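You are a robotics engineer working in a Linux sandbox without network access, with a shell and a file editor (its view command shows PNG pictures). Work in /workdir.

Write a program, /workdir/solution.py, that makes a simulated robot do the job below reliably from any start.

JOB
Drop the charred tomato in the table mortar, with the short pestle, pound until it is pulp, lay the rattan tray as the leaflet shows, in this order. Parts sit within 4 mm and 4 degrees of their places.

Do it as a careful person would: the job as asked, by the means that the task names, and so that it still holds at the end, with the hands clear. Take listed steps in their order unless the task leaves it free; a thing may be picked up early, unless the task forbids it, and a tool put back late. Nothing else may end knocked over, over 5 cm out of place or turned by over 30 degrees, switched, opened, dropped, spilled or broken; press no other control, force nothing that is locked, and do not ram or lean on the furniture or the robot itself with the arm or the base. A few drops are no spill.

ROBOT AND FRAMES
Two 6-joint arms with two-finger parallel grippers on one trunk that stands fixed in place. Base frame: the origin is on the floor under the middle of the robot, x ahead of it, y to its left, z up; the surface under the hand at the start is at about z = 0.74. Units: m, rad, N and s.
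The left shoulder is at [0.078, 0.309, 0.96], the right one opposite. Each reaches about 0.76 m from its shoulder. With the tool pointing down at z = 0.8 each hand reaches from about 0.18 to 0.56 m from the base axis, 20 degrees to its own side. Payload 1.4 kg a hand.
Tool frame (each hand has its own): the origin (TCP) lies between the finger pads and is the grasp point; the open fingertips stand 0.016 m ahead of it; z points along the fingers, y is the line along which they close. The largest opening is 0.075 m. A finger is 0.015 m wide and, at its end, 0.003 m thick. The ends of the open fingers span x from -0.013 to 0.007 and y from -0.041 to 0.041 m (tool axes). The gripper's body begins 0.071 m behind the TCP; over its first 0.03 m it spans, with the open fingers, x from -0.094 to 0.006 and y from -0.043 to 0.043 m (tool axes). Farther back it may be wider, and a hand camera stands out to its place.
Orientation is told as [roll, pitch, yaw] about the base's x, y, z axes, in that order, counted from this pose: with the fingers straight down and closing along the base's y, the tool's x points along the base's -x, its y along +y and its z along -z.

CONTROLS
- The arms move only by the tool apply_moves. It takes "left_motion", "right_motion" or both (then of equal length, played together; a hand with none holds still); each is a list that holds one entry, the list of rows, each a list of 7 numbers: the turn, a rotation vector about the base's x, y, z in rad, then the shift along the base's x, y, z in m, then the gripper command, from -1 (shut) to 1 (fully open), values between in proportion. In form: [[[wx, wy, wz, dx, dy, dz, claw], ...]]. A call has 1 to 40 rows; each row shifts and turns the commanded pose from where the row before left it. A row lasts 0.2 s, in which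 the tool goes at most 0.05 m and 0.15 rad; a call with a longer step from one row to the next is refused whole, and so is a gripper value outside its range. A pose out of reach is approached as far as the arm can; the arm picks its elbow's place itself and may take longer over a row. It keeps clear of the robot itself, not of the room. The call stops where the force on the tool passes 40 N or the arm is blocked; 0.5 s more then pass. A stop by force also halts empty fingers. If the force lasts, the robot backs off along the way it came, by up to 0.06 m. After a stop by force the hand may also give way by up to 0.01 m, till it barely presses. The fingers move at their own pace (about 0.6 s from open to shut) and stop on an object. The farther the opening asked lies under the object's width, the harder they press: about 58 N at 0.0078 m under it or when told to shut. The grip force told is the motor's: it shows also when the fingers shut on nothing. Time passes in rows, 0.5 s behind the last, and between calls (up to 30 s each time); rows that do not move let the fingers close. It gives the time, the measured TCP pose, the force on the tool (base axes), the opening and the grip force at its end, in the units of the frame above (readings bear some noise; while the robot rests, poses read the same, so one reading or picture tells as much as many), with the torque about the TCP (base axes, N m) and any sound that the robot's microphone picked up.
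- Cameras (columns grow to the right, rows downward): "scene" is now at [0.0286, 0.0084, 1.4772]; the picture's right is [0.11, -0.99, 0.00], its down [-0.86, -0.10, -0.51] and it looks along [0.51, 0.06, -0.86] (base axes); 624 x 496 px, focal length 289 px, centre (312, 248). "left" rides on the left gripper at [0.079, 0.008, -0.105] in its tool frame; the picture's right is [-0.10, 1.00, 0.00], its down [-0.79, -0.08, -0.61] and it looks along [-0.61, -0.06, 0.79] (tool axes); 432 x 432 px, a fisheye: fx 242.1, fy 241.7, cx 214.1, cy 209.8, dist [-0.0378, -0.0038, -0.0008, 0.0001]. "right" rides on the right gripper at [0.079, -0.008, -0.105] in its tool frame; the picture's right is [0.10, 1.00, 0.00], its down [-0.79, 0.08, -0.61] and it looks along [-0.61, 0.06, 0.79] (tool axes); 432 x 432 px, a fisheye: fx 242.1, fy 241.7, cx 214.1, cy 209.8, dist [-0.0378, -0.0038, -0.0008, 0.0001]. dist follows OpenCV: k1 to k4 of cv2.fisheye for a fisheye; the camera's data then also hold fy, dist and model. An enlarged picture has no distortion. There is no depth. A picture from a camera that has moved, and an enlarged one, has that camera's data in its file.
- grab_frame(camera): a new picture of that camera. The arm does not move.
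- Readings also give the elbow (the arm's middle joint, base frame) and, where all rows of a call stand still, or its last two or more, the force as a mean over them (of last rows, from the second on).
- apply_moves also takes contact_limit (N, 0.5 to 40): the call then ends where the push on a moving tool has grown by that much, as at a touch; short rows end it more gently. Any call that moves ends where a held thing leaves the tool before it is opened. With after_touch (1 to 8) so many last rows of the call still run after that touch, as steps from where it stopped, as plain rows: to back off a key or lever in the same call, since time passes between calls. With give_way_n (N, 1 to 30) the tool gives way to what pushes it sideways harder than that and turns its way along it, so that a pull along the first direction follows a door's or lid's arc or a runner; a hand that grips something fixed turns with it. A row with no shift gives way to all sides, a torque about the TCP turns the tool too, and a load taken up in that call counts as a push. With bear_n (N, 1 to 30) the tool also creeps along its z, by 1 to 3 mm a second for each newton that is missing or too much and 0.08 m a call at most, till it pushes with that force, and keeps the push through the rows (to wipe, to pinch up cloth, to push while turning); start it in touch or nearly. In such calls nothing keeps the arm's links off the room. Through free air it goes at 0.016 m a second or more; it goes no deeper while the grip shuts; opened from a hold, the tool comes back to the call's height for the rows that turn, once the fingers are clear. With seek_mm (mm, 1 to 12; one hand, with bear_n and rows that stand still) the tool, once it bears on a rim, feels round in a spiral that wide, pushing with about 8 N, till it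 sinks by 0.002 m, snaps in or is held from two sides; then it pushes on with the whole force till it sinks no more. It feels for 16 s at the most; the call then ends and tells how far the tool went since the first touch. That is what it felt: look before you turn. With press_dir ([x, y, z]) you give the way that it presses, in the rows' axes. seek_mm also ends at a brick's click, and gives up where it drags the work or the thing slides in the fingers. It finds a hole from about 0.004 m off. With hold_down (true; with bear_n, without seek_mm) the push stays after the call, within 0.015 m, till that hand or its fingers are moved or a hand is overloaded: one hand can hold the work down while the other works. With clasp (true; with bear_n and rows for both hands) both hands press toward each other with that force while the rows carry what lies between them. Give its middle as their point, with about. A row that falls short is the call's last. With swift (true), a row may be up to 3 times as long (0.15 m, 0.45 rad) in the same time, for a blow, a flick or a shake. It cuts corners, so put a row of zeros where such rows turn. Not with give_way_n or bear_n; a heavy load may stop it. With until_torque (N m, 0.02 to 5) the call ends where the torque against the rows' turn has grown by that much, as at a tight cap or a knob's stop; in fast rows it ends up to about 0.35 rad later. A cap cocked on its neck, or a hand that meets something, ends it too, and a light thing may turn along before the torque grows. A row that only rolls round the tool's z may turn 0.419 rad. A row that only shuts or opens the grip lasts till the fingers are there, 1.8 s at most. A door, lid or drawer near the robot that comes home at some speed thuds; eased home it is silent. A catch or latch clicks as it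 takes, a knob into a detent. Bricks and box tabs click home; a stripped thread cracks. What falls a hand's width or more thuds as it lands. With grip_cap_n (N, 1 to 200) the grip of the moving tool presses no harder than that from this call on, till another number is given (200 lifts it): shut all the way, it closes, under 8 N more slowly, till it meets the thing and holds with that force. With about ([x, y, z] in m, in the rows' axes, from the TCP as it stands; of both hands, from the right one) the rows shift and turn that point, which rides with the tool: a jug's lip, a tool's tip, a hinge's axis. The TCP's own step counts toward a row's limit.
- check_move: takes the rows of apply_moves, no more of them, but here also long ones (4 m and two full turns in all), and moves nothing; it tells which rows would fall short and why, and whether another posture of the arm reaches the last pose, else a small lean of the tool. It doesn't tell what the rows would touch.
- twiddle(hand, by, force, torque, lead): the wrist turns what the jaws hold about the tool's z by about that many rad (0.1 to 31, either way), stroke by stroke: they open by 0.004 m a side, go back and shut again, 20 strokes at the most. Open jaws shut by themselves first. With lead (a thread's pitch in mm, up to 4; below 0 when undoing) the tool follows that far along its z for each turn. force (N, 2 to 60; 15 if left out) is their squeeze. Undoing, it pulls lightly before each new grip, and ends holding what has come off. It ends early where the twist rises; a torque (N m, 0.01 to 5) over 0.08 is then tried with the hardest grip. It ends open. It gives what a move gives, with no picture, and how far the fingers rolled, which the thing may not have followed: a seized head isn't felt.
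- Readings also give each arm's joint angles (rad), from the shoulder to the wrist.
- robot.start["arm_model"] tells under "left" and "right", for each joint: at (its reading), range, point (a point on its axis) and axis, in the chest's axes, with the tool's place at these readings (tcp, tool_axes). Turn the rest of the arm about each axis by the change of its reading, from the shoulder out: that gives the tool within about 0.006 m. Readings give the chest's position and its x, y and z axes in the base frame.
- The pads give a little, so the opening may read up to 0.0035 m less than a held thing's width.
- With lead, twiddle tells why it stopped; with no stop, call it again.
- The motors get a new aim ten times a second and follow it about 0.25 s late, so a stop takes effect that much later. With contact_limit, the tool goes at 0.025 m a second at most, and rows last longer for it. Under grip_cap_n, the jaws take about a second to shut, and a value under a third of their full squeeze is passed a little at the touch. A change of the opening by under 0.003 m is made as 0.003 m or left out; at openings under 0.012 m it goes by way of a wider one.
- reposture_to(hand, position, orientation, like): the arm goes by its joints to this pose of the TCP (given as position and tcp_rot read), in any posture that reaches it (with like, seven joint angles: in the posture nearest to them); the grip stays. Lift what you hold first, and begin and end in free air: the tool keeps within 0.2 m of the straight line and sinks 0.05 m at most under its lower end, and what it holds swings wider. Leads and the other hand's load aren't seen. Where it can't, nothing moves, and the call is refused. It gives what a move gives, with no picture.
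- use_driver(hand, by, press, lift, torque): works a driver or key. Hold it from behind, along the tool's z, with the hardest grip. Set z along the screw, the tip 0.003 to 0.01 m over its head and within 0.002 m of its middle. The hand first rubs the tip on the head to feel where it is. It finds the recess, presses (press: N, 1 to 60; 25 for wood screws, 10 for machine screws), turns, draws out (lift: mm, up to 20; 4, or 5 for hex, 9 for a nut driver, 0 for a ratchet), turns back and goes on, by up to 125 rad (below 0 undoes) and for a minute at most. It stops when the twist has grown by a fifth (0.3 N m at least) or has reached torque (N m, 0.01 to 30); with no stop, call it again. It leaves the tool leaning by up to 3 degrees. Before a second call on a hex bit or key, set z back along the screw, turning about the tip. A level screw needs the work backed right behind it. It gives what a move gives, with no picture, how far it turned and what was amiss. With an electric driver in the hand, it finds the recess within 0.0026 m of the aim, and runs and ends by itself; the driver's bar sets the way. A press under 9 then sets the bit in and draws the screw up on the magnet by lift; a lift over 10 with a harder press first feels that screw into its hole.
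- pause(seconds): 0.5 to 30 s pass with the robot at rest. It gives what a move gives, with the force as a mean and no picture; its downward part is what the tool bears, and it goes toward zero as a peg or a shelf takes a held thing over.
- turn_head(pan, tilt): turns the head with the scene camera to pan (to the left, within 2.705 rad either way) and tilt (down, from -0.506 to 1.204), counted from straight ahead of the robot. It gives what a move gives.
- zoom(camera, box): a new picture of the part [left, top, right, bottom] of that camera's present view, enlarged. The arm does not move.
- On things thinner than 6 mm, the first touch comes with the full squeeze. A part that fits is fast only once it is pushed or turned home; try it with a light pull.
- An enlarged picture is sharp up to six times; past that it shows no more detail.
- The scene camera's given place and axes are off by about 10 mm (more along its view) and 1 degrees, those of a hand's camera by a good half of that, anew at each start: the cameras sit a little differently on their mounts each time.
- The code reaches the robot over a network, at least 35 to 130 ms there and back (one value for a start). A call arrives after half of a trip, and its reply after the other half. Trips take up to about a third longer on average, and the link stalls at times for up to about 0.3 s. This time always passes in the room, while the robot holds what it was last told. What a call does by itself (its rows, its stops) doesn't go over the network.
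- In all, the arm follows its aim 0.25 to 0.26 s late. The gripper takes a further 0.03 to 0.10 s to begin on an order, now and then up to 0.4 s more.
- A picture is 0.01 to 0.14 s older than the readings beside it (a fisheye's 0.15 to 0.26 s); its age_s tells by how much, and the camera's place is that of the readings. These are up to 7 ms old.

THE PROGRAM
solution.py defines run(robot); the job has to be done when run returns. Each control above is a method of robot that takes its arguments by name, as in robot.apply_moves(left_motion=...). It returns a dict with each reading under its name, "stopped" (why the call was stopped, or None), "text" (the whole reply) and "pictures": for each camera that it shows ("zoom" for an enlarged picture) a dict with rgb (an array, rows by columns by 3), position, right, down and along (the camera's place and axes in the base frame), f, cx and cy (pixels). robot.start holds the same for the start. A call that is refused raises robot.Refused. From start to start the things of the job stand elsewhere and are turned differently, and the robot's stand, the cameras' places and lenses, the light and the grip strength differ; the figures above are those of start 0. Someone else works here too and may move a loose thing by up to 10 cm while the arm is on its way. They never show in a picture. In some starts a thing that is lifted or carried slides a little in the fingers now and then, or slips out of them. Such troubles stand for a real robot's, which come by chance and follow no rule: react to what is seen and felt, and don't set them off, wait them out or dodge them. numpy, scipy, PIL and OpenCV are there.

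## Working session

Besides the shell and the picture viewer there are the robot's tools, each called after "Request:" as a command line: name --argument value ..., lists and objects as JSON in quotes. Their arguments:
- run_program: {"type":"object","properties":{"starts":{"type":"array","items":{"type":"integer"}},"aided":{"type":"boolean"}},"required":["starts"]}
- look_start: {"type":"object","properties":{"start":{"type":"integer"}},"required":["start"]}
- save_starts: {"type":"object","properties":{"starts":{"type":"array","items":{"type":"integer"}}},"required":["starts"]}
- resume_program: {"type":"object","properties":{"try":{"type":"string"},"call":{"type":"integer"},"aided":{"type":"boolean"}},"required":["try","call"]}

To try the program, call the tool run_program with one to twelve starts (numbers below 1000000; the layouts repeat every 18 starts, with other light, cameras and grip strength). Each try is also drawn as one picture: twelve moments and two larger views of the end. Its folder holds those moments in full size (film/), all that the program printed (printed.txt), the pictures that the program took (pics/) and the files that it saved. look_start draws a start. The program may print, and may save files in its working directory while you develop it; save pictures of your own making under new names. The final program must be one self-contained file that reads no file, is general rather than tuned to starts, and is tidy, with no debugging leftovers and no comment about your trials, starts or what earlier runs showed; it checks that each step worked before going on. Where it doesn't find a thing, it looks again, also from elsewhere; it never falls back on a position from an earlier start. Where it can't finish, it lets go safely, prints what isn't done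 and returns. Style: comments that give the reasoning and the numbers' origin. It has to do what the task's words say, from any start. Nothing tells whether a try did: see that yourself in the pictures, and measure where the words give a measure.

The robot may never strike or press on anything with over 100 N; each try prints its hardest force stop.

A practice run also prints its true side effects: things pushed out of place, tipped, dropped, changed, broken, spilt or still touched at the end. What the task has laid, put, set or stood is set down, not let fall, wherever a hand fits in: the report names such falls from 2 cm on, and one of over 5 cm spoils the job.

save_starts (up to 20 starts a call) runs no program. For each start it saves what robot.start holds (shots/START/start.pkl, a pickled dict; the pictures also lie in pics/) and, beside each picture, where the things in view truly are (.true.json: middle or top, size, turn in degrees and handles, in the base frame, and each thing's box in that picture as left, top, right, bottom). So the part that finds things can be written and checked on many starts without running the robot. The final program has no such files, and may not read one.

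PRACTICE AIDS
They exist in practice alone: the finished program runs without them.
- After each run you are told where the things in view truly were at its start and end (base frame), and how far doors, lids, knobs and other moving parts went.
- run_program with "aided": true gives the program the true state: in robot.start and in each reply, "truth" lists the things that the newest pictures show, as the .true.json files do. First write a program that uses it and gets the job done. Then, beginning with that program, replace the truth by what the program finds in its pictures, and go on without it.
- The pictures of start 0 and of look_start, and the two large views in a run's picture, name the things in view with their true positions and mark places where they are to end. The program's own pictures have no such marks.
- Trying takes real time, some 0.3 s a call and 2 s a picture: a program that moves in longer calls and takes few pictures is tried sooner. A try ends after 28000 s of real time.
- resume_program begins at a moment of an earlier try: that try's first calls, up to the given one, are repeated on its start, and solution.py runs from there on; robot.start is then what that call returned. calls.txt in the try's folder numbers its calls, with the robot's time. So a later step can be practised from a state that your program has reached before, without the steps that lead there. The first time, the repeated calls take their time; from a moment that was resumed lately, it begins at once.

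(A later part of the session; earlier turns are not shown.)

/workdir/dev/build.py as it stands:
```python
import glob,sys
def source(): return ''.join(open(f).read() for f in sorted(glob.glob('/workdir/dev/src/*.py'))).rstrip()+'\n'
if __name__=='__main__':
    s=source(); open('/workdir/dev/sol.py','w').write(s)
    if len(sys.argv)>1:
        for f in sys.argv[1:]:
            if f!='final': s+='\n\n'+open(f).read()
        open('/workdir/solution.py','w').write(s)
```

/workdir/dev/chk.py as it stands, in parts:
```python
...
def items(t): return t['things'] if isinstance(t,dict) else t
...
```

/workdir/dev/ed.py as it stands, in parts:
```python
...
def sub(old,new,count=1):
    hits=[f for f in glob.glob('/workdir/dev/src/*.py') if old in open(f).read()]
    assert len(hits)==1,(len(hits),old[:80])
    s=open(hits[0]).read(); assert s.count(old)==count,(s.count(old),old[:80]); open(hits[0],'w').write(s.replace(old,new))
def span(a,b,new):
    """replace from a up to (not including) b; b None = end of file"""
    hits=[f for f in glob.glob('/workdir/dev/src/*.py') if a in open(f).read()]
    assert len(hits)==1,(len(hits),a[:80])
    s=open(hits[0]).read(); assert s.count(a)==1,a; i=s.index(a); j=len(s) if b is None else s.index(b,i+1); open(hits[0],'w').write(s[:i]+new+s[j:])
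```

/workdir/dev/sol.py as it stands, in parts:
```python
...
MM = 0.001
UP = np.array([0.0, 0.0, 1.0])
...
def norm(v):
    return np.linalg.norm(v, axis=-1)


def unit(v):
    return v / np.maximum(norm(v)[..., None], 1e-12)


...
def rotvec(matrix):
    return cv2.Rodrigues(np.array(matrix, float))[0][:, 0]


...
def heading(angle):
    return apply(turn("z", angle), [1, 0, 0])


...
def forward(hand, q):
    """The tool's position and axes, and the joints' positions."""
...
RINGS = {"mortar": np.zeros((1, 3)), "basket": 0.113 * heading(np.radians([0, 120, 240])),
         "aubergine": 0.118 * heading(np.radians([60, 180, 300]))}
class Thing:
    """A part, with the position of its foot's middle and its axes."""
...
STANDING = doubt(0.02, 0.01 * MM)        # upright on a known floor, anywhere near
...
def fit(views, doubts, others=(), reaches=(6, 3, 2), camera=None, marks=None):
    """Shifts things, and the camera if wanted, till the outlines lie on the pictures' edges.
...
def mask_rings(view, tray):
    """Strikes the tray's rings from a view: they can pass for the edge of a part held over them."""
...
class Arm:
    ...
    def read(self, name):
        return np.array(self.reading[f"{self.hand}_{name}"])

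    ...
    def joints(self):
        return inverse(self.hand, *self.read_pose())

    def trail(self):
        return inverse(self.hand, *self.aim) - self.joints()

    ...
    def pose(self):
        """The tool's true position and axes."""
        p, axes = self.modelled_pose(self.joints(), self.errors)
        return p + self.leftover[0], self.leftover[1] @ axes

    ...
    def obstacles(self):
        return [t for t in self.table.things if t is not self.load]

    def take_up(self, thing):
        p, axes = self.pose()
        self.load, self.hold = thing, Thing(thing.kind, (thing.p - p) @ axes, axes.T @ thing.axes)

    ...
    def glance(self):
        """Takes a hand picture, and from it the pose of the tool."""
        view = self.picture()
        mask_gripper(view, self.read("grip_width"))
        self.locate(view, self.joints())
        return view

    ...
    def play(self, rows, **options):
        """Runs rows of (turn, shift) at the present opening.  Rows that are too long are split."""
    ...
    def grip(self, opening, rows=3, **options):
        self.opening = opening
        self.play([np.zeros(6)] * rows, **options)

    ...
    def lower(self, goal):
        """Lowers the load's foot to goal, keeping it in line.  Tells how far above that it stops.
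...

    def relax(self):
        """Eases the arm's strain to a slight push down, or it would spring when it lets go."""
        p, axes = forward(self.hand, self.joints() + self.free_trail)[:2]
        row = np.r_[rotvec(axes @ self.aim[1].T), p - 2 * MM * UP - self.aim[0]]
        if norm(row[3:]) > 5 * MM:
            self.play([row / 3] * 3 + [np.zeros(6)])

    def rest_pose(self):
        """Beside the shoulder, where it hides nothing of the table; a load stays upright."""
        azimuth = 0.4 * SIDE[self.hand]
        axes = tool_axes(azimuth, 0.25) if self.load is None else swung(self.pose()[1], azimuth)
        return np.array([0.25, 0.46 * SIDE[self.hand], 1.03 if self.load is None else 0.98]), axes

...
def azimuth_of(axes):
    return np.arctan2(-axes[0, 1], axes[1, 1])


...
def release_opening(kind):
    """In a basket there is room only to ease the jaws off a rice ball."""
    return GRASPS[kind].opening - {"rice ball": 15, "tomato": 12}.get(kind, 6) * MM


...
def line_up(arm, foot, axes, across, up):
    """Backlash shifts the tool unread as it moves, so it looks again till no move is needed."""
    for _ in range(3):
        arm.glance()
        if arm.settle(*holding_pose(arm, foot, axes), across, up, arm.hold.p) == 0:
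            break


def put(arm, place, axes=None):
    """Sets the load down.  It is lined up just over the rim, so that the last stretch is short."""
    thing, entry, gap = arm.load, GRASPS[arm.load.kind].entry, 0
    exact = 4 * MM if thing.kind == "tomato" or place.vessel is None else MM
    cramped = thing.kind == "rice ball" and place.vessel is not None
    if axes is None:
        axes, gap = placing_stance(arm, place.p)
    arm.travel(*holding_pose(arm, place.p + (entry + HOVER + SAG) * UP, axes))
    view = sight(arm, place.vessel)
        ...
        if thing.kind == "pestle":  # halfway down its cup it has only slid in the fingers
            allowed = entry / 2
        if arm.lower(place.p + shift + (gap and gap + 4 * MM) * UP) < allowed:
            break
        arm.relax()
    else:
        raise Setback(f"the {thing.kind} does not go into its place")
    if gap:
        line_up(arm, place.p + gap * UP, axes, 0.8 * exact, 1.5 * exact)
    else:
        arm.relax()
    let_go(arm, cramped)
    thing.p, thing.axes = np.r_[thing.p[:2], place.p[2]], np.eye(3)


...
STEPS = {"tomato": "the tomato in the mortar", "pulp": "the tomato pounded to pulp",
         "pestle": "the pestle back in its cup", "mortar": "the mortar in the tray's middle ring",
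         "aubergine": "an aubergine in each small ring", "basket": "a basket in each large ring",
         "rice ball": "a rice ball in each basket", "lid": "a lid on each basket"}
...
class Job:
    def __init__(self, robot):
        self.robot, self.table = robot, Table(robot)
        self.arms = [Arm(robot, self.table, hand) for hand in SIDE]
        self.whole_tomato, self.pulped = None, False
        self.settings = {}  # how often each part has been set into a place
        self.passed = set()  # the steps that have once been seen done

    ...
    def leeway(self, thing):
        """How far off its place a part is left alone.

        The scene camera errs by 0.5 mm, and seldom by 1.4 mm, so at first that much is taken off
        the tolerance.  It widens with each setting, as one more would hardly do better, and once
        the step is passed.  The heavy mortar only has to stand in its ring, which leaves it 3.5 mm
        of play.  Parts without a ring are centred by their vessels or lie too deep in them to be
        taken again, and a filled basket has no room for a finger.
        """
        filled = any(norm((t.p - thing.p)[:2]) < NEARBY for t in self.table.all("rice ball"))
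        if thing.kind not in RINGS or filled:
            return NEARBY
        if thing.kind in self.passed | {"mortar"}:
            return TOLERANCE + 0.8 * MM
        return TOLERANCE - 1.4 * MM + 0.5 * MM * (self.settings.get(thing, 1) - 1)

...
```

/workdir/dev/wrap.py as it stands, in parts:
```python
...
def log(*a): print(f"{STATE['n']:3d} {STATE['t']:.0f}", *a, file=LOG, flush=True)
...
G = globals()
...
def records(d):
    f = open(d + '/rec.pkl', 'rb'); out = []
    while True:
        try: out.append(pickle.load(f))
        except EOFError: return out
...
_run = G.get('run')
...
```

```bash
cd /workdir/dev; cat ed.py; cat > m17.py <<'E'
from ev import *
for d in sorted(glob.glob('/workdir/runs/027*')):
    R=records(d); L=open(d+'/log.txt').read().split('\n')
    n0=int(next(l for l in L if 'PICK' in l and 'mortar' in l).split()[0]); o=[]
    for r in [r for r in R if r['kind']=='look' and r['n']>n0][1:]:
        a=r['arm']; o.append((a['aim'][0]-a['reading'][a['hand']+'_position'])*1e3)
    print(d[14:],*[np.round(x).astype(int) for x in o[:2]+o[-3:]])
E
OMP_NUM_THREADS=1 python m17.py; sed -n 80,200p wrap.py
```

```text
import glob
def sub(old,new,count=1):
    hits=[f for f in glob.glob('/workdir/dev/src/*.py') if old in open(f).read()]
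    assert len(hits)==1,(len(hits),old[:80])
    s=open(hits[0]).read(); assert s.count(old)==count,(s.count(old),old[:80]); open(hits[0],'w').write(s.replace(old,new))
def span(a,b,new):
    """replace from a up to (not including) b; b None = end of file"""
    hits=[f for f in glob.glob('/workdir/dev/src/*.py') if a in open(f).read()]
    assert len(hits)==1,(len(hits),a[:80])
    s=open(hits[0]).read(); assert s.count(a)==1,a; i=s.index(a); j=len(s) if b is None else s.index(b,i+1); open(hits[0],'w').write(s[:i]+new+s[j:])
027_start102 [-2  1 -2] [11  4 16] [12 14 36] [1 2 2] [-1  0  2]
027_start110 [-2  1 -2] [ 9  6 13] [ 9 11 27] [-1  0 -3] [-1  0 -3]
027_start114 [-2 -1 -3] [  7 -17  31] [ 10 -10  29] [ 1 -1  1] [ 1 -1 -1]
027_start116 [-2  1 -1] [ 8  4 12] [ 2 10 27] [2 1 3] [1 0 0]
027_start117 [1 0 1] [11  4 12] [14 12 28] [0 1 0] [0 0 0]
027_start118 [ 0 -1 -3] [13  0 15] [17  7 33] [ 4 -1 -4] [ 4 -2 -4]
027_start50 [-3 -1 -4] [  9 -19  31] [ 10 -11  27] [ 2 -3  1] [-1 -2 -1]
027_start51 [-2 -1 -3] [  6 -16  33] [ 9 -9 24] [ 1 -1 -3] [ 0 -1 -2]
    orig(j, things, place); kind = things[0].kind
    log('DONE', kind, min(((t.p - place.p) * 1e3 for t in j.table.all(kind)), key=norm, default=None))
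@around(Arm, 'route')
def _(orig, a, s, g):
    r = orig(a, s, g); m = r[1][3:-3]
    if len(m) and m.min() < 0.015: log('  route room %.0f at %d/%d' % (m.min() * 1e3, m.argmin() + 3, len(r[1])))
    return r
@around(Arm, 'lower')
def _(orig, a, g): n = STATE['n']; r = orig(a, g); log('  lower', STATE['n'] - n, (a.load.p - g) * 1e3, 'F', a.read('ft_force')); return r
@around(Table, 'redness')
def _(orig, T, m): r = orig(T, m); log('redness %.0f' % r); return r
def records(d):
    f = open(d + '/rec.pkl', 'rb'); out = []
    while True:
        try: out.append(pickle.load(f))
        except EOFError: return out
def restore(robot, d, n):
    """The job as it was at the review that ended with call n."""
    import json
    from PIL import Image
    R = records(d); s = [r for r in R if r['kind'] == 'review' and r['n'] == n][0]; w = [r for r in R if r['kind'] == 'weave' and r['n'] <= n][0]
    robot.start = dict(robot.start, pictures={c: dict(json.load(open(f'{d}/pics/000_{c}.json')), rgb=np.array(Image.open(f'{d}/pics/000_{c}.png').convert('RGB'))) for c in ('scene', 'left', 'right')})
    open('parent.txt', 'w').write(d)
    j = Job(robot); T = j.table; t = s['table']; T.things = [Thing(*x) for x in t['things']]; T.tray = T.all('tray')[0]; T.mats, T.stock = t['mats'], t['stock']; T.camera.p, T.camera.axes = t['cam']
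    v = View(dict(robot.start['pictures']['scene'], rgb=w['rgb']), T.cast); v.p, v.axes = w['pose']; v.focal, v.centre = w['focal'], w['centre']; tr = Thing(*w['tray']); T.weave = Weave(v, tr, [tr]); T.weave.tray = T.tray; rec(**{k: x for k, x in w.items() if k != 'n'})
    for a, st in zip(j.arms, s['arms']): a.__dict__.update(st)
    j.__dict__.update(s['job'])
    return j
_run = G.get('run')
def run(robot):
    t0 = time.time(); c0 = time.process_time()
    try: G.get('experiment', _run)(Spy(robot))
    except Exception: log(traceback.format_exc()); print(traceback.format_exc()[-100:])
    log('end: real %.0f cpu %.0f' % (time.time() - t0, time.process_time() - c0))
```

```bash
cd /workdir/dev; cat > e2.py <<'E'
import sys; sys.path.insert(0,"/workdir/dev")
from ed import *
span('    def relax(self):','    def rest_pose(self):','''    def strain(self, trail, shift):
        """Shifts the tool while the joints' trail, and so the weight borne, changes to this."""
        p, axes = forward(self.hand, self.joints() + trail)[:2]
        row = np.r_[rotvec(axes @ self.aim[1].T), p + shift - self.aim[0]]
        if norm(row[3:]) > 5 * MM:
            self.play([row / 3] * 3 + [np.zeros(6)])

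    def relax(self):
        """Eases the arm's strain to a slight push down, or it would spring when it lets go."""
        self.strain(self.free_trail, -2 * MM * UP)

''')
sub('def put(arm, place, axes=None):','''def centre_mortar(arm, place):
    """Lets the mortar stand free in its ring, measures it there, and shifts it if need be.

    Hanging by its wall it leans by an amount that no picture tells exactly, so it may land against
    the ring, 4 mm off.  Standing upright it is measured to about 1 mm.
    """
    mortar, hanging = arm.load, arm.trail()
    for allowed in np.array([2, 2.2, 2.4, 2.6]) * MM:
        arm.relax()
        arm.grip(release_opening("mortar"), rows=4)
        view = arm.glance()
        mask_rings(view, place.vessel)
        mortar.p, mortar.axes = np.r_[mortar.p[:2], place.p[2]], np.eye(3)
        fit([view], {mortar: STANDING}, arm.obstacles(), (10, 6, 3, 2))
        arm.take_up(mortar)
        if norm(mortar.p - place.p) < allowed:
            return
        arm.grip(0, rows=8)
        arm.strain(hanging, place.p - mortar.p + 6 * MM * UP)
        line_up(arm, place.p + 5 * MM * UP, arm.pose()[1], MM, 2 * MM)
        arm.lower(place.p)


def put(arm, place, axes=None):''')
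sub('''    if gap:
        line_up(arm, place.p + gap''','''    if thing.kind == "mortar" and place.vessel is not None:
        centre_mortar(arm, place)
    if gap:
        line_up(arm, place.p + gap''')
E
python e2.py; cat > x6.py <<'E'
def experiment(robot):
    for k in ('aubergine', 'basket', 'rice ball', 'lid'): STEPS.pop(k, None)
    def centre_mortar(arm, place):
        mortar, hanging = arm.load, arm.trail()
        for k in range(5):
            arm.relax()
            arm.grip(release_opening("mortar"), rows=4)
            view = arm.glance()
            mask_rings(view, place.vessel); b = mortar.p - place.p
            mortar.p, mortar.axes = np.r_[mortar.p[:2], place.p[2]], np.eye(3)
            fit([view], {mortar: STANDING}, arm.obstacles(), (10, 6, 3, 2))
            arm.take_up(mortar); log('STANDS', (mortar.p - place.p) * 1e3, 'believed', b * 1e3)
            if k == 4: return
            arm.grip(0, rows=8)
            arm.strain(hanging, place.p - mortar.p + 6 * MM * UP)
            line_up(arm, place.p + 5 * MM * UP, arm.pose()[1], MM, 2 * MM)
            arm.lower(place.p)
    G['centre_mortar'] = centre_mortar
    _run(robot)
E
python build.py x6.py wrap.py
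```

```text
(no output)
```

Request:
run_program --starts '[110,114,117,118,102,51]' --aided true

```text
start 110: the program ran to its end; ended at 287 s after 201 calls; force stops 0; side effects: none; picture: runs/028_start110/film.png
truly, at the start (base frame, m): charred tomato middle [0.499, -0.281, 0.761], turned -72.0 degrees; table mortar middle [0.36, -0.231, 0.786], turned -92.0 degrees; short pestle middle [0.492, -0.198, 0.815], turned -92.0 degrees; rattan tray middle [0.516, 0.044, 0.783], turned -87.0 degrees; rice basket middle [0.35, 0.351, 0.779], turned -85.0 degrees; sticky rice ball middle [0.325, -0.365, 0.767], turned -92.0 degrees; basket lid middle [0.338, 0.47, 0.771], turned -85.0 degrees; round aubergine middle [0.578, -0.374, 0.762], turned -92.0 degrees; rice basket middle [0.461, 0.362, 0.779], turned -85.0 degrees; sticky rice ball middle [0.41, -0.368, 0.767], turned -92.0 degrees; basket lid middle [0.45, 0.481, 0.771], turned -85.0 degrees; round aubergine middle [0.581, -0.299, 0.762], turned -92.0 degrees; rice basket middle [0.573, 0.372, 0.779], turned -85.0 degrees; sticky rice ball middle [0.495, -0.371, 0.767], turned -92.0 degrees; basket lid middle [0.561, 0.492, 0.771], turned -85.0 degrees; round aubergine middle [0.584, -0.224, 0.762], turned -92.0 degrees
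truly, at the end (base frame, m): charred tomato middle [-15.854, 11.744, -99.984], turned -79.0 degrees; table mortar middle [0.515, 0.046, 0.849], turned -88.0 degrees; short pestle middle [0.491, -0.198, 0.815], turned -92.0 degrees; rattan tray middle [0.516, 0.044, 0.783], turned -87.0 degrees; rice basket middle [0.35, 0.351, 0.779], turned -85.0 degrees; sticky rice ball middle [0.326, -0.365, 0.767], turned -92.0 degrees; basket lid middle [0.338, 0.47, 0.771], turned -85.0 degrees; round aubergine middle [0.578, -0.374, 0.762], turned -92.0 degrees; rice basket middle [0.461, 0.362, 0.779], turned -85.0 degrees; sticky rice ball middle [0.41, -0.368, 0.767], turned -92.0 degrees; basket lid middle [0.45, 0.481, 0.771], turned -85.0 degrees; round aubergine middle [0.581, -0.299, 0.762], turned -92.0 degrees; rice basket middle [0.573, 0.372, 0.779], turned -85.0 degrees; sticky rice ball middle [0.495, -0.371, 0.767], turned -92.0 degrees; basket lid middle [0.561, 0.492, 0.771], turned -85.0 degrees; round aubergine middle [0.584, -0.224, 0.762], turned -92.0 degrees

start 114: the program ran to its end; ended at 287 s after 205 calls; force stops 0; side effects: none; picture: runs/028_start114/film.png
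truly, at the start (base frame, m): charred tomato middle [0.547, -0.242, 0.761], turned -64.0 degrees; table mortar middle [0.403, -0.212, 0.786], turned -84.0 degrees; short pestle middle [0.529, -0.161, 0.815], turned -84.0 degrees; rattan tray middle [0.522, 0.092, 0.783], turned -91.0 degrees; rice basket middle [0.404, 0.378, 0.779], turned -89.0 degrees; sticky rice ball middle [0.388, -0.35, 0.767], turned -84.0 degrees; basket lid middle [0.402, 0.498, 0.771], turned -89.0 degrees; round aubergine middle [0.639, -0.323, 0.762], turned -84.0 degrees; rice basket middle [0.516, 0.38, 0.779], turned -89.0 degrees; sticky rice ball middle [0.472, -0.341, 0.767], turned -84.0 degrees; basket lid middle [0.514, 0.5, 0.771], turned -89.0 degrees; round aubergine middle [0.631, -0.249, 0.762], turned -84.0 degrees; rice basket middle [0.628, 0.382, 0.779], turned -89.0 degrees; sticky rice ball middle [0.557, -0.332, 0.767], turned -84.0 degrees; basket lid middle [0.626, 0.502, 0.771], turned -89.0 degrees; round aubergine middle [0.624, -0.174, 0.762], turned -84.0 degrees
truly, at the end (base frame, m): table mortar middle [0.522, 0.092, 0.849], turned -71.0 degrees; short pestle middle [0.53, -0.16, 0.815], turned -84.0 degrees; rattan tray middle [0.522, 0.092, 0.783], turned -91.0 degrees; rice basket middle [0.404, 0.378, 0.779], turned -89.0 degrees; sticky rice ball middle [0.388, -0.35, 0.767], turned -84.0 degrees; basket lid middle [0.402, 0.498, 0.771], turned -89.0 degrees; round aubergine middle [0.639, -0.323, 0.762], turned -84.0 degrees; rice basket middle [0.516, 0.38, 0.779], turned -89.0 degrees; sticky rice ball middle [0.472, -0.341, 0.767], turned -84.0 degrees; basket lid middle [0.514, 0.5, 0.771], turned -89.0 degrees; round aubergine middle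 [0.631, -0.249, 0.762], turned -84.0 degrees; rice basket middle [0.628, 0.382, 0.779], turned -89.0 degrees; sticky rice ball middle [0.557, -0.332, 0.767], turned -84.0 degrees; basket lid middle [0.626, 0.502, 0.771], turned -89.0 degrees; round aubergine middle [0.624, -0.174, 0.762], turned -84.0 degrees; basket tray middle [0.515, 0.44, 0.747], turned -89.0 degrees

start 117: the program ran to its end; ended at 279 s after 199 calls; force stops 0; side effects: none; picture: runs/028_start117/film.png
truly, at the start (base frame, m): charred tomato middle [0.5, -0.286, 0.761], turned -66.0 degrees; table mortar middle [0.356, -0.252, 0.786], turned -86.0 degrees; short pestle middle [0.483, -0.205, 0.815], turned -86.0 degrees; rattan tray middle [0.491, 0.043, 0.783], turned -89.0 degrees; rice basket middle [0.376, 0.342, 0.779], turned -79.0 degrees; sticky rice ball middle [0.337, -0.389, 0.767], turned -86.0 degrees; basket lid middle [0.353, 0.46, 0.771], turned -79.0 degrees; round aubergine middle [0.589, -0.37, 0.762], turned -86.0 degrees; rice basket middle [0.486, 0.364, 0.779], turned -79.0 degrees; sticky rice ball middle [0.422, -0.383, 0.767], turned -86.0 degrees; basket lid middle [0.463, 0.482, 0.771], turned -79.0 degrees; round aubergine middle [0.583, -0.295, 0.762], turned -86.0 degrees; rice basket middle [0.596, 0.386, 0.779], turned -79.0 degrees; sticky rice ball middle [0.506, -0.376, 0.767], turned -86.0 degrees; basket lid middle [0.573, 0.504, 0.771], turned -79.0 degrees; round aubergine middle [0.578, -0.221, 0.762], turned -86.0 degrees
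truly, at the end (base frame, m): table mortar middle [0.493, 0.045, 0.849], turned -84.0 degrees; short pestle middle [0.482, -0.204, 0.815], turned -86.0 degrees; rattan tray middle [0.491, 0.043, 0.783], turned -89.0 degrees; rice basket middle [0.376, 0.342, 0.779], turned -79.0 degrees; sticky rice ball middle [0.337, -0.389, 0.767], turned -86.0 degrees; basket lid middle [0.353, 0.46, 0.771], turned -79.0 degrees; round aubergine middle [0.589, -0.37, 0.762], turned -86.0 degrees; rice basket middle [0.486, 0.364, 0.779], turned -79.0 degrees; sticky rice ball middle [0.422, -0.383, 0.767], turned -86.0 degrees; basket lid middle [0.463, 0.482, 0.771], turned -79.0 degrees; round aubergine middle [0.583, -0.295, 0.762], turned -86.0 degrees; rice basket middle [0.596, 0.386, 0.779], turned -79.0 degrees; sticky rice ball middle [0.506, -0.376, 0.767], turned -86.0 degrees; basket lid middle [0.573, 0.504, 0.771], turned -79.0 degrees; round aubergine middle [0.578, -0.221, 0.762], turned -86.0 degrees; basket tray middle [0.475, 0.423, 0.747], turned -79.0 degrees

start 118: the program ran to its end; ended at 297 s after 195 calls; force stops 0; side effects: none; picture: runs/028_start118/film.png
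truly, at the start (base frame, m): charred tomato middle [0.552, -0.265, 0.761], turned -70.0 degrees; table mortar middle [0.412, -0.22, 0.786], turned -90.0 degrees; short pestle middle [0.542, -0.182, 0.815], turned -90.0 degrees; rattan tray middle [0.514, 0.051, 0.783], turned -88.0 degrees; rice basket middle [0.418, 0.338, 0.779], turned -90.0 degrees; sticky rice ball middle [0.382, -0.355, 0.767], turned -90.0 degrees; basket lid middle [0.418, 0.458, 0.771], turned -90.0 degrees; round aubergine middle [0.635, -0.355, 0.762], turned -90.0 degrees; rice basket middle [0.53, 0.338, 0.779], turned -90.0 degrees; sticky rice ball middle [0.467, -0.355, 0.767], turned -90.0 degrees; basket lid middle [0.53, 0.458, 0.771], turned -90.0 degrees; round aubergine middle [0.635, -0.28, 0.762], turned -90.0 degrees; rice basket middle [0.642, 0.338, 0.779], turned -90.0 degrees; sticky rice ball middle [0.552, -0.355, 0.767], turned -90.0 degrees; basket lid middle [0.642, 0.458, 0.771], turned -90.0 degrees; round aubergine middle [0.635, -0.205, 0.762], turned -90.0 degrees
truly, at the end (base frame, m): charred tomato middle [-15.804, 11.744, -99.984], turned -79.0 degrees; table mortar middle [0.515, 0.052, 0.849], turned -47.0 degrees; short pestle middle [0.542, -0.181, 0.815], turned -90.0 degrees; rattan tray middle [0.514, 0.051, 0.783], turned -88.0 degrees; rice basket middle [0.418, 0.338, 0.779], turned -90.0 degrees; sticky rice ball middle [0.382, -0.355, 0.767], turned -90.0 degrees; basket lid middle [0.418, 0.458, 0.771], turned -90.0 degrees; round aubergine middle [0.635, -0.355, 0.762], turned -90.0 degrees; rice basket middle [0.53, 0.338, 0.779], turned -90.0 degrees; sticky rice ball middle [0.467, -0.355, 0.767], turned -90.0 degrees; basket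 lid middle [0.53, 0.458, 0.771], turned -90.0 degrees; round aubergine middle [0.635, -0.28, 0.762], turned -90.0 degrees; rice basket middle [0.642, 0.338, 0.779], turned -90.0 degrees; sticky rice ball middle [0.552, -0.355, 0.767], turned -90.0 degrees; basket lid middle [0.642, 0.458, 0.771], turned -90.0 degrees; round aubergine middle [0.635, -0.205, 0.762], turned -90.0 degrees

start 102: the program ran to its end; ended at 314 s after 219 calls; force stops 0; side effects: none; picture: runs/028_start102/film.png
truly, at the start (base frame, m): charred tomato middle [0.549, -0.272, 0.761], turned -68.0 degrees; table mortar middle [0.407, -0.233, 0.786], turned -88.0 degrees; short pestle middle [0.536, -0.19, 0.815], turned -88.0 degrees; rattan tray middle [0.534, 0.047, 0.783], turned -90.0 degrees; rice basket middle [0.381, 0.305, 0.779], turned -89.0 degrees; sticky rice ball middle [0.382, -0.368, 0.767], turned -88.0 degrees; basket lid middle [0.38, 0.425, 0.771], turned -89.0 degrees; round aubergine middle [0.634, -0.36, 0.762], turned -88.0 degrees; rice basket middle [0.493, 0.306, 0.779], turned -89.0 degrees; sticky rice ball middle [0.467, -0.366, 0.767], turned -88.0 degrees; basket lid middle [0.492, 0.426, 0.771], turned -89.0 degrees; round aubergine middle [0.632, -0.285, 0.762], turned -88.0 degrees; rice basket middle [0.605, 0.308, 0.779], turned -89.0 degrees; sticky rice ball middle [0.552, -0.363, 0.767], turned -88.0 degrees; basket lid middle [0.604, 0.428, 0.771], turned -89.0 degrees; round aubergine middle [0.629, -0.21, 0.762], turned -88.0 degrees
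truly, at the end (base frame, m): charred tomato middle [-15.804, 11.744, -99.984], turned -85.0 degrees; table mortar middle [0.533, 0.046, 0.849], turned -91.0 degrees; short pestle middle [0.537, -0.189, 0.815], turned -89.0 degrees; rattan tray middle [0.534, 0.047, 0.783], turned -90.0 degrees; rice basket middle [0.381, 0.305, 0.779], turned -89.0 degrees; sticky rice ball middle [0.382, -0.368, 0.767], turned -88.0 degrees; basket lid middle [0.38, 0.425, 0.771], turned -89.0 degrees; round aubergine middle [0.635, -0.36, 0.762], turned -88.0 degrees; rice basket middle [0.493, 0.306, 0.779], turned -89.0 degrees; sticky rice ball middle [0.467, -0.366, 0.767], turned -88.0 degrees; basket lid middle [0.492, 0.426, 0.771], turned -89.0 degrees; round aubergine middle [0.632, -0.285, 0.762], turned -88.0 degrees; rice basket middle [0.605, 0.308, 0.779], turned -89.0 degrees; sticky rice ball middle [0.552, -0.363, 0.767], turned -88.0 degrees; basket lid middle [0.604, 0.428, 0.771], turned -89.0 degrees; round aubergine middle [0.629, -0.21, 0.762], turned -88.0 degrees

start 51: the program ran to its end; ended at 273 s after 189 calls; force stops 0; side effects: none; picture: runs/028_start51/film.png
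truly, at the start (base frame, m): charred tomato middle [0.502, -0.215, 0.761], turned -70.0 degrees; table mortar middle [0.362, -0.17, 0.786], turned -90.0 degrees; short pestle middle [0.492, -0.132, 0.815], turned -90.0 degrees; rattan tray middle [0.477, 0.1, 0.783], turned -90.0 degrees; rice basket middle [0.362, 0.375, 0.779], turned -88.0 degrees; sticky rice ball middle [0.332, -0.305, 0.767], turned -90.0 degrees; basket lid middle [0.357, 0.495, 0.771], turned -88.0 degrees; round aubergine middle [0.585, -0.305, 0.762], turned -90.0 degrees; rice basket middle [0.474, 0.379, 0.779], turned -88.0 degrees; sticky rice ball middle [0.417, -0.305, 0.767], turned -90.0 degrees; basket lid middle [0.469, 0.499, 0.771], turned -88.0 degrees; round aubergine middle [0.585, -0.23, 0.762], turned -90.0 degrees; rice basket middle [0.585, 0.383, 0.779], turned -88.0 degrees; sticky rice ball middle [0.502, -0.305, 0.767], turned -90.0 degrees; basket lid middle [0.581, 0.503, 0.771], turned -88.0 degrees; round aubergine middle [0.585, -0.155, 0.762], turned -90.0 degrees
truly, at the end (base frame, m): table mortar middle [0.476, 0.101, 0.849], turned -79.0 degrees; short pestle middle [0.491, -0.133, 0.815], turned -90.0 degrees; rattan tray middle [0.477, 0.1, 0.783], turned -90.0 degrees; rice basket middle [0.362, 0.375, 0.779], turned -88.0 degrees; sticky rice ball middle [0.332, -0.305, 0.767], turned -90.0 degrees; basket lid middle [0.357, 0.495, 0.771], turned -88.0 degrees; round aubergine middle [0.585, -0.305, 0.762], turned -90.0 degrees; rice basket middle [0.474, 0.379, 0.779], turned -88.0 degrees; sticky rice ball middle [0.417, -0.305, 0.767], turned -90.0 degrees; basket lid middle [0.469, 0.499, 0.771], turned -88.0 degrees; round aubergine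 middle [0.585, -0.23, 0.762], turned -90.0 degrees; rice basket middle [0.585, 0.383, 0.779], turned -88.0 degrees; sticky rice ball middle [0.502, -0.305, 0.767], turned -90.0 degrees; basket lid middle [0.581, 0.503, 0.771], turned -88.0 degrees; round aubergine middle [0.585, -0.155, 0.762], turned -90.0 degrees; basket tray middle [0.471, 0.439, 0.747], turned -88.0 degrees
```

```bash
cd /workdir/dev; cat > m18.py <<'E'
from ev import *
import re
vec=lambda l:[np.array(x.split(),float) for x in re.findall(r'\[(.*?)\]',l)]
rows=[]
for d in sorted(sum([glob.glob(f'/workdir/runs/{a}*') for a in sys.argv[1:]],[])):
    R=records(d); calls={r['n']:r for r in R if r['kind']=='call'}; L=open(d+'/log.txt').read().split('\n'); print(d[14:]); k=0
    for i,l in enumerate(L):
        if 'STANDS' not in l: continue
        n=int(l.split()[0]); T={KIND.get(x['name']):x for x in items(calls[n]['reply'].get('truth') or [])}
        e=(np.array(T['mortar']['centre'])-T['tray']['centre'])[:2]*1e3; low=next(x for x in L[i::-1] if '  lower' in x); nl=int(low.split()[0])
        U={KIND.get(x['name']):x for x in items(calls[nl]['reply'].get('truth') or [])}; el=(np.array(U['mortar']['centre'])-T['tray']['centre'])[:2]*1e3
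        r=next(r for r in R if r['kind']=='look' and r['n']==n); p,ax=r['pose']; tg=heading(azimuth_of(ax))[:2]; rad=unit(-(ax@r['arm']['hold'][1])[:2]); B=np.array([tg,rad])
        row=[B@x for x in (vec(low)[0][:2],el,vec(l)[1][:2],vec(l)[0][:2],e)]
        print('  ',n,*[f'{w}({a:.1f},{b:.1f})' for w,(a,b) in zip(('low','truelow','believed','hand','true'),row)],U['mortar']['tilt'],'z%.1f'%vec(low)[0][2],low.split()[3]); rows+=[row]*(k>0); k+=1
A=np.array(rows); print(A.mean(0).ravel(),A.std(0).ravel(),np.sort(norm(A[:,4])),np.sort(norm(A[:,4]-A[:,3])))
E
OMP_NUM_THREADS=1 python m18.py 028; grep -c SETBACK /workdir/runs/028*/log.txt; awk '/STANDS/{f=1} f' /workdir/runs/028_start117/log.txt | cut -c1-120
```

```text
028_start102
   153 low(2.2,-1.4) truelow(2.1,-1.0) believed(2.5,-1.1) hand(2.2,-0.2) true(2.1,-1.0) 0 z0.6 4
   166 low(-0.0,0.2) truelow(-1.0,-0.0) believed(-0.5,0.2) hand(-1.4,0.2) true(-1.0,-0.0) 0 z-0.4 1
   182 low(-0.4,0.5) truelow(-2.0,-0.0) believed(-2.5,1.1) hand(-3.0,0.5) true(-3.0,-0.1) 1 z0.4 1
   198 low(1.7,1.7) truelow(0.9,1.0) believed(1.2,0.4) hand(0.3,0.7) true(0.0,0.0) 1 z-0.5 1
   213 low(-0.2,0.7) truelow(-0.1,1.0) believed(-0.0,-0.9) hand(-1.1,2.0) true(-1.1,0.9) 1 z0.3 1
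028_start110
   139 low(0.6,0.4) truelow(0.0,0.0) believed(0.4,0.9) hand(-0.4,1.8) true(0.0,0.0) 0 z0.0 3
   149 low(-0.3,0.7) truelow(-0.9,-0.2) believed(-1.4,0.3) hand(-0.8,1.0) true(-0.9,-0.2) 0 z-2.5 2
   157 low(-0.1,-0.2) truelow(-0.6,-1.2) believed(-1.0,-0.2) hand(-1.3,0.1) true(-0.6,-1.2) 0 z0.4 2
   178 low(0.6,-0.4) truelow(0.3,-1.0) believed(-0.2,1.2) hand(-1.1,1.6) true(-1.3,0.8) 0 z2.5 1
   195 low(0.1,-0.2) truelow(-0.3,-2.2) believed(-1.4,-0.4) hand(-0.8,-0.9) true(-0.3,-2.2) 0 z0.5 1
028_start114
   147 low(0.3,0.5) truelow(-0.4,1.0) believed(1.1,0.9) hand(-0.2,1.4) true(-0.4,1.0) 1 z-0.8 4
   158 low(0.2,0.6) truelow(-0.9,-0.3) believed(0.3,-0.1) hand(-1.5,-0.1) true(-1.9,-0.5) 1 z0.4 2
   167 low(1.6,0.2) truelow(2.2,-0.3) believed(1.5,2.1) hand(0.3,1.8) true(0.6,1.3) 0 z1.6 1
   184 low(2.1,-0.1) truelow(2.6,-1.3) believed(2.4,-0.4) hand(2.4,-1.3) true(2.6,-1.3) 0 z0.6 2
   199 low(-0.1,-0.6) truelow(0.0,0.0) believed(0.9,0.7) hand(-0.6,0.5) true(0.0,0.0) 0 z0.6 2
028_start117
   141 low(1.6,-1.0) truelow(3.4,-2.7) believed(1.1,-1.6) hand(2.9,-0.3) true(4.1,-0.6) 3 z-0.6 4
   157 low(1.4,-1.6) truelow(1.5,-3.0) believed(1.4,-1.1) hand(0.3,-2.0) true(1.5,-3.0) 2 z0.9 2
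   170 low(2.3,-1.1) truelow(3.3,-1.9) believed(3.9,-1.0) hand(2.4,-1.0) true(3.3,-1.9) 1 z1.3 3
   183 low(0.5,-0.3) truelow(1.3,-1.9) believed(0.3,0.1) hand(-0.3,-0.7) true(1.1,-0.9) 0 z0.6 1
   193 low(2.4,-0.3) truelow(2.3,-1.9) believed(1.9,-1.1) hand(1.4,-1.2) true(2.3,-1.9) 0 z0.6 2
028_start118
   148 low(-0.2,0.1) truelow(1.4,-0.4) believed(0.0,1.3) hand(0.8,-0.0) true(1.4,-0.4) 0 z0.5 3
   155 low(0.7,0.7) truelow(1.4,-0.4) believed(0.5,0.1) hand(0.2,0.1) true(1.4,-0.4) 0 z1.1 1
   168 low(-0.3,0.2) truelow(0.5,-0.9) believed(-1.2,-0.1) hand(-1.1,-0.0) true(0.5,-0.9) 0 z0.3 1
   175 low(0.8,-0.6) truelow(1.9,-1.3) believed(0.5,-0.7) hand(0.4,-0.6) true(1.9,-1.3) 0 z-0.1 1
   189 low(0.2,0.6) truelow(0.5,-0.9) believed(0.8,0.1) hand(0.1,-0.1) true(1.4,-0.4) 1 z0.3 2
028_start51
   141 low(0.5,-0.0) truelow(0.0,0.0) believed(-1.3,-0.2) hand(0.5,0.1) true(0.9,0.3) 1 z0.3 4
   153 low(0.9,-0.2) truelow(-2.7,1.4) believed(-1.1,1.6) hand(-3.7,2.2) true(-4.0,2.1) 1 z2.1 1
   163 low(0.9,-0.0) truelow(-0.9,1.9) believed(-0.1,0.7) hand(-0.1,0.9) true(-0.4,1.0) 1 z0.6 2
   174 low(0.6,0.2) truelow(-1.3,0.6) believed(0.5,-0.5) hand(-1.3,0.6) true(-1.3,0.6) 1 z-0.1 2
   183 low(-0.3,0.1) truelow(-0.4,0.9) believed(-0.1,0.2) hand(-1.2,0.9) true(-1.3,0.6) 1 z1.0 1
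[ 0.64  0.04  0.31 -0.49  0.26  0.11 -0.49  0.22 -0.03 -0.37] [0.86 0.65 1.49 1.21 1.37 0.82 1.38 1.07 1.72 1.18] [0.   0.   0.97 1.   1.03 1.05 1.34 1.38 1.44 1.44 1.44 1.46 1.48 1.48 1.49 1.94 2.19 2.31 2.9  2.95 2.99 3.3  3.79 4.53] [0.   0.23 0.28 0.31 0.35 0.46 0.55 0.6  0.61 0.79 0.83 0.87 1.   1.11 1.19 1.21 1.31 1.35 1.37 1.45 1.48 1.49 1.68 1.85]
/workdir/runs/028_start102/log.txt:0
/workdir/runs/028_start110/log.txt:0
/workdir/runs/028_start114/log.txt:0
/workdir/runs/028_start117/log.txt:0
/workdir/runs/028_start118/log.txt:0
/workdir/runs/028_start51/log.txt:0
141 214 STANDS [ 2.8  0.6 -0. ] believed [ 0.8  1.7 -0.3]
144 218   glance [ 0.  -1.3 -0.8] [-0.3 -0.1 -0.2]
148 222   settle 4 [ 3.5  0.4 -4.2] [-0.5 -0.6  0.6] ang 0.3
149 222   glance [-0.6 -0.2 -0.9] [-0.3  0.2 -0. ]
151 225   settle 2 [-1.3 -1.1 -0.5] [-0.1 -0.9 -1.8] ang 0.3
152 225   glance [-0.1  0.9  1.2] [ 0.2 -0.2  0.1]
152 225   settle 0 [-0.   0.2 -0.4] [-0.   0.2 -0.4] ang 0.3
154 227   lower 2 [1.2 1.6 0.9] F [-5.4 -3.  -3.8]
157 230   glance [-0.2  1.6  0.5] [0.4 0.1 0.2]
157 230   gripped w 28.6 f 0.0
157 230 STANDS [-0.  2. -0.] believed [1.2 1.1 1.3]
160 235   glance [-0.3 -0.5 -0.7] [-0.3  0.1 -0. ]
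163 238   settle 3 [ 1.1  2.1 -4. ] [ 0.5 -0.4  1.6] ang 0.2
164 238   glance [-0.6 -0.  -0.2] [-0.1 -0.   0.1]
164 238   settle 0 [-0.2 -0.5  1.3] [-0.2 -0.5  1.3] ang 0.2
167 242   lower 3 [2.1 1.2 1.3] F [ 0.9  0.5 -1. ]
170 245   glance [1.2 0.5 1.1] [ 0.4  0.  -0.2]
170 245   gripped w 27.4 f 0.0
170 245 STANDS [ 2.3  1.1 -0. ] believed [3.8 1.1 2.2]
173 249   glance [ 0.7 -2.2 -0.7] [-0.3 -0.1  0. ]
178 254   settle 5 [ 2.5  0.5 -5.1] [0.7 0.7 0.5] ang 0.3
179 254   glance [-0.2  0.1 -0.3] [-0.1  0.  -0.1]
179 254   settle 0 [0.6 0.6 0. ] [0.6 0.6 0. ] ang 0.3
180 256   lower 1 [0.5 0.3 0.6] F [ 1.7  0.2 -4.9]
183 259   glance [-0.4  2.1  0.8] [0.3 0.  0.1]
183 259   gripped w 27.7 f 0.0
183 259 STANDS [-0.4  0.7 -0. ] believed [ 0.3 -0.1  0.1]
186 263   glance [-0.5 -0.8 -0.9] [-0.3  0.   0.1]
187 264   settle 1 [-2.2 -0.9 -4.6] [-1.  -0.1  0.6] ang 0.4
188 264   glance [ 0.2 -0.2  0.2] [-0.  0. -0.]
188 264   settle 0 [-0.8 -0.3  0.8] [-0.8 -0.3  0.8] ang 0.5
190 267   lower 2 [2.4 0.4 0.6] F [ 5.7  2.9 -1.1]
193 270   glance [0.2 1.3 0.9] [ 0.4  0.1 -0.1]
193 270   gripped w 27.7 f 0.0
193 270 STANDS [ 1.2  1.3 -0. ] believed [1.7 1.2 0.3]
193 270   release off [ 1.2  1.3 -0. ] lean 0.0 F [ 1.   0.8 -0.2]
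199 279 review
199 279 DONE mortar [1.6 1.5 0. ]
199 279 end: real 666 cpu 60
```

```bash
cd /workdir/dev; cat > e3.py <<'E'
import sys; sys.path.insert(0,"/workdir/dev")
from ed import *
sub('np.array([2, 2.2, 2.4, 2.6]) * MM:','np.linspace(1.8, 2.6, 5) * MM:')
sub('''    the ring, 4 mm off.  Standing upright it is measured to about 1 mm.
''','''    the ring, 4 mm off.  Standing upright it is measured to about 1 mm.  A shift scatters by 1.5 mm,
    so with each one a little more is allowed.
''')
span('''the step is passed.  The heavy mortar''','''        filled = any(''','''the step is passed.  Parts without a ring are centred by their vessels or lie too deep in
        them to be taken again, and a filled basket has no room for a finger.
        """
''')
sub('self.passed | {"mortar"}','self.passed')
E
python e3.py; cat chk.py; OMP_NUM_THREADS=1 python chk.py 022 | cut -c1-260; OMP_NUM_THREADS=1 python chk.py 023 | cut -c1-260
```

```text
"""chk.py run...: last true offsets (aided runs)"""
from tools import *
def truths(R): return [(r['n'],r['reply']['truth']) for r in R if r['kind']=='call' and r['reply'].get('truth')]
def items(t): return t['things'] if isinstance(t,dict) else t
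if __name__=='__main__':
  for d in sorted(sum([glob.glob(f'/workdir/runs/{a}*') for a in sys.argv[1:]],[])):
    R=records(d); last={}
    for n,t in truths(R):
        L=[(KIND[x['name']],np.array(x['centre'])*1e3,x) for x in items(t) if x['name'] in KIND]; tr=[x for x in L if x[0]=='tray']
        if not tr: continue
        c=tr[0][1]; yaw=[r for r in R if r['kind']=='weave'][0]['tray'][2]; ax=turn('z',np.radians(tr[0][2]['yaw']+90))
        for kind in ('mortar','aubergine','basket','rice ball','lid'):
            for k,m in enumerate(RINGS.get(kind,RINGS['basket'])):
                p=c+ax@m*1e3
                for kk,q,x in L:
                    if kk==kind and norm((q-p)[:2])<15 and q[2]<{'mortar':853,'aubergine':829,'basket':848,'rice ball':848,'lid':885}[kind]:
                        ref=last['basket',k][2] if kind in('rice ball','lid') and ('basket',k) in last else p; last[kind,k]=((q-ref)[:2],x['tilt'],q)
    print(d[14:],*[f"{kind[:3]}"+''.join(f"({last[kind,k][0][0]:.0f},{last[kind,k][0][1]:.0f}"+(f" T{last[kind,k][1]})" if last[kind,k][1] else ")") for k in range(3) if (kind,k) in last) for kind in ('mortar','aubergine','basket','rice ball','lid')])
022_start46 mor(1,2) aub(2,1)(-0,1)(-2,0) bas(1,0)(1,0)(-1,1) ric(0,1)(-1,-2)(0,-1) lid(-1,1)(-1,-1)(-1,0)
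022_start49 mor(-1,2) aub(0,-2)(-0,3)(-0,-0) bas(1,0)(3,-1)(-1,-0) ric(0,0)(-1,0)(0,1) lid(-1,0)(-1,0)(0,0)
022_start51 mor(-3,3) aub(-2,1)(-2,-2)(3,3) bas(0,-1)(0,-1)(1,-0) ric(-1,1)(-1,-1)(0,1) lid(0,-1)(0,0)(1,-1)
022_start52 mor(2,3) aub(2,-0)(-1,2)(0,0) bas(-1,0)(-0,-1)(-0,-0) ric(0,0)(0,0)(1,2) lid(-1,0)(0,-1)(0,-1)
022_start53 mor(-1,1) aub(0,-0)(-1,1)(0,0) bas(0,0)(-0,-1)(-0,1) ric(0,0)(0,0)(0,0) lid(0,0)(1,0)(0,-2)
022_start55 mor(-1,1) aub(1,-0)(-1,-0)(1,-1) bas(1,-2)(2,-2)(-0,-1) ric(-1,0)(0,-2)(-1,0) lid(-2,0)(0,0)(0,0)
022_start65 mor(1,1) aub(0,1)(-1,-0)(-1,-1) bas(2,0)(0,-1)(-2,2) ric(-2,0)(-1,-2)(0,1) lid(-1,-1)(0,-2)(-1,0)
022_start66 mor(-1,4) aub(-2,-0)(0,2)(1,2) bas(0,0)(-0,-1)(-0,1) ric(0,1)(1,0)(-1,0) lid(1,1)(1,-1)(-1,-1)
022_start68 mor(0,-1) aub(0,-1)(1,1)(2,-0) bas(-2,-1)(-0,-0)(-0,-0) ric(1,0)(1,0)(-1,0) lid(-2,0)(1,0)(-1,0)
022_start72 mor(0,2) aub(1,-0)(-2,-0)(1,-1) bas(2,-1)(-0,-2)(0,-1) ric(1,1)(-1,0)(0,1) lid(1,-1)(0,1)(-1,0)
022_start83 mor(-2,1) aub(0,-0)(0,1)(0,0) bas(0,0)(-0,-1)(-1,3) ric(1,0)(1,0)(0,0) lid(-1,-2)(0,0)(-1,1)
022_start84 mor(0,2) aub(0,-1)(0,1)(0,0) bas(1,2)(-2,-1)(-0,-1) ric(0,1)(-1,0)(2,0) lid(1,0)(0,-1)(1,-1)
023_start1001 mor(-1,2) aub(0,1)(1,1)(2,0) bas(1,1)(-0,-1)(-2,2) ric(-1,1)(1,1)(1,0) lid(-1,-1)(1,-1)(0,1)
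023_start1002 mor(1,3) aub(-1,1)(1,2)(-1,2) bas(1,0)(-0,0)(-1,-0) ric(1,0)(-1,0)(0,1) lid(0,0)(0,-1)(0,0)
023_start57 mor(0,4) aub(-1,0)(-1,2)(-1,0) bas(1,-0)(0,0)(-1,2) ric(-1,0)(0,1)(2,0) lid(-1,0)(0,-1)(1,-2)
023_start58 mor(0,0) aub(0,-1)(0,1)(0,0) bas(-1,0)(-0,-1)(-0,-0) ric(-1,1)(-2,-2)(0,1) lid(-1,0)(1,0)(1,-1)
023_start59 mor(-1,4) aub(-2,1)(-1,-0)(-1,1) bas(0,1)(-0,-1)(1,-0) ric(0,1)(0,0)(0,0) lid(-1,0)(0,-1)(-1,0)
023_start61 mor(1,4) aub(-1,-0)(0,1)(0,0) bas(0,0)(-0,-1)(1,1) ric(0,0)(2,1)(0,1) lid(-1,0)(1,-1)(-1,0)
023_start62 mor(-2,1) aub(0,-0)(-1,1)(-1,0) bas(1,-2)(-0,0)(-1,1) ric(-1,1)(0,1)(1,0) lid(0,0)(1,1)(0,-1)
023_start64 mor(-1,0) aub(1,-0)(1,1)(-1,-1) bas(-1,2)(-0,0)(0,-0) ric(1,0)(-1,0)(1,1) lid(-1,0)(-1,0)(0,0)
023_start74 mor(1,3) aub(-1,1)(-0,2)(-1,-0) bas(-1,0)(1,-1)(-2,-0) ric(1,1)(-1,-1)(1,1) lid(-1,1)(1,-1)(0,0)
023_start78 mor(1,0) aub(1,1)(-0,2)(1,1) bas(-3,-0)(-0,0)(-1,1) ric(0,0)(0,0)(0,1) lid(-1,0)(1,-1)(-1,0)
023_start86 mor(-1,1) aub(0,0)(-1,-1)(-1,-0) bas(-3,-0)(-1,-1)(-1,-1) ric(1,2)(-1,0)(0,1) lid(-1,1)(0,-2)(-1,0)
023_start90 mor(2,2) aub(0,1)(-0,1)(1,1) bas(-3,1)(-0,-1)(2,-1) ric(1,0)(-1,1)(0,1) lid(1,-1)(2,1)(-1,0)
```

```bash
cd /workdir/dev; grep -n "aubergine" /workdir/runs/022_start51/log.txt | cut -c1-140; cat > m19.py <<'E'
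"""scene estimate vs truth relative to the tray at each review, per kind"""
from ev import *
E={k:[] for k in RINGS}
for d in sorted(sum([glob.glob(f'/workdir/runs/{a}*') for a in sys.argv[1:]],[])):
    R=records(d); calls={r['n']:r for r in R if r['kind']=='call'}; S={}
    for rv in [r for r in R if r['kind']=='review']:
        X=[x for n in range(rv['first'],rv['n']+1) for x in items(calls[n]['reply'].get('truth') or [])]; tr=[x for x in X if x['name']=='rattan tray']
        if not tr: continue
        mine=[Thing(*t) for t in rv['table']['things']]; tray=[t for t in mine if t.kind=='tray'][0]
        for kind in RINGS:
            for k,m in enumerate(RINGS[kind]):
                a=[(t.p-tray.p-tray.axes@m)[:2]*1e3 for t in mine if t.kind==kind]; b=[(np.array(x['centre'])-tr[0]['centre']-tray.axes@m)[:2]*1e3 for x in X if KIND.get(x['name'])==kind]
                if a and b and norm(a:=min(a,key=norm))<5 and norm(b:=min(b,key=norm))<7: S.setdefault((kind,k),[]).append((a,b))
    for (kind,k),v in S.items():
        v=np.array(v); E[kind].append(np.r_[v[-1,0],v[-1,1]])
        if kind!='mortar' and norm(v[-1,1])>3: print(d[14:],kind,k,v[0].ravel(),v[-1].ravel())
for kind,v in E.items(): v=np.array(v); e=v[:,2:]-v[:,:2]; print(kind,len(v),e.mean(0),e.std(0),np.sort(norm(e))[-5:],'true',v[:,2:].mean(0),np.sort(norm(v[:,2:]))[-8:])
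E
OMP_NUM_THREADS=1 python m19.py 019 021 022 023
```

```text
95:138 202 PICK right aubergine [ 592.7 -164.2  745. ] tilt 21
97:140 218   sight aubergine [-0.2 -0.   0. ]
112:161 246 review aubergine [-2.  -0.7 -0. ]
113:161 246 PICK left aubergine [ 375.7 -138.3  745. ] tilt 21
115:163 254   sight aubergine [0.1 0.1 0. ]
130:183 284 review aubergine [-1.5  0.8  0. ]
131:183 284 DONE aubergine [-1.8  0.6  0. ]
132:183 284 PICK right aubergine [ 591.7 -239.1  745. ] tilt 27
134:185 290   sight aubergine [-0.3 -0.2  0. ]
151:207 320 review aubergine [1.7 2.1 0. ]
152:207 320 DONE aubergine [2.1 2.1 0. ]
153:207 320 PICK right aubergine [ 590.8 -314.   745. ] tilt 21
155:209 326   sight aubergine [-0.1 -0.   0. ]
176:241 368 review aubergine [-2.7 -1.9 -0. ]
177:241 368 DONE aubergine [-2.  -2.2 -0. ]
019_start101 aubergine 0 [ 1.38 -0.14  3.07 -0.8 ] [ 1.48 -0.14  3.09 -0.81]
021_start101 basket 0 [-1.93 -0.2  -1.99 -1.38] [-2.71 -0.75 -2.99 -2.37]
021_start48 aubergine 1 [ 0.41  1.62 -0.01  3.23] [ 0.4   1.63 -0.01  3.23]
021_start50 aubergine 0 [ 0.24  0.9  -1.53  1.66] [ 0.32  0.93 -1.55  2.68]
021_start50 aubergine 2 [0.77 0.69 3.2  0.89] [0.94 0.57 3.23 1.9 ]
021_start56 aubergine 2 [-0.01  0.89  2.47  2.07] [0.07 0.87 2.47 2.07]
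021_start56 aubergine 1 [-2.55  0.15 -2.07 -2.88] [-2.56  0.18 -2.07 -2.88]
021_start56 basket 1 [ 0.11 -1.15 -1.12 -2.83] [ 1.09 -1.35 -1.12 -2.83]
022_start51 aubergine 0 [-1.83  0.63 -3.07  1.44] [-1.83  0.65 -3.07  1.44]
022_start51 aubergine 2 [2.08 2.11 4.08 3.81] [2.17 2.15 4.08 3.81]
022_start51 aubergine 1 [-1.96 -2.24 -2.01 -3.25] [-2.01 -2.26 -2.01 -3.24]
022_start55 aubergine 2 [ 1.11 -0.68  3.48  0.58] [ 1.17 -0.74  3.49  0.59]
022_start55 aubergine 1 [-1.27  0.01 -1.03 -2.84] [-1.28 -0.   -1.03 -2.85]
022_start55 basket 1 [ 1.2  -2.09 -0.88 -3.2 ] [ 1.87 -2.2  -0.88 -3.2 ]
022_start55 basket 2 [-1.12 -1.18  0.85 -2.53] [-0.35 -1.39  1.85 -2.53]
022_start83 basket 2 [ 0.    0.79 -0.87  1.64] [-0.02  0.87 -2.86  3.63]
023_start64 basket 0 [0.17 0.05 0.01 2.42] [-0.29  0.8  -0.99  4.42]
023_start78 basket 0 [-2.08  0.05 -1.99 -1.61] [-2.92  0.72 -2.99 -0.61]
mortar 36 [-0.15  0.26] [0.5  0.42] [1.07 1.09 1.09 1.1  1.15] true [-0.31  1.56] [3.16 3.61 3.61 4.   4.12 4.12 4.12 4.24]
basket 107 [-0.47  0.33] [1.15 1.1 ] [3.21 3.69 3.74 3.91 3.97] true [-0.3  -0.28] [3.   3.04 3.05 3.14 3.32 3.82 4.53 4.63]
aubergine 108 [0.29 0.19] [0.96 0.95] [2.68 2.72 2.86 3.09 3.09] true [-0.15  0.4 ] [3.22 3.23 3.39 3.54 3.55 3.74 3.81 5.58]
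```

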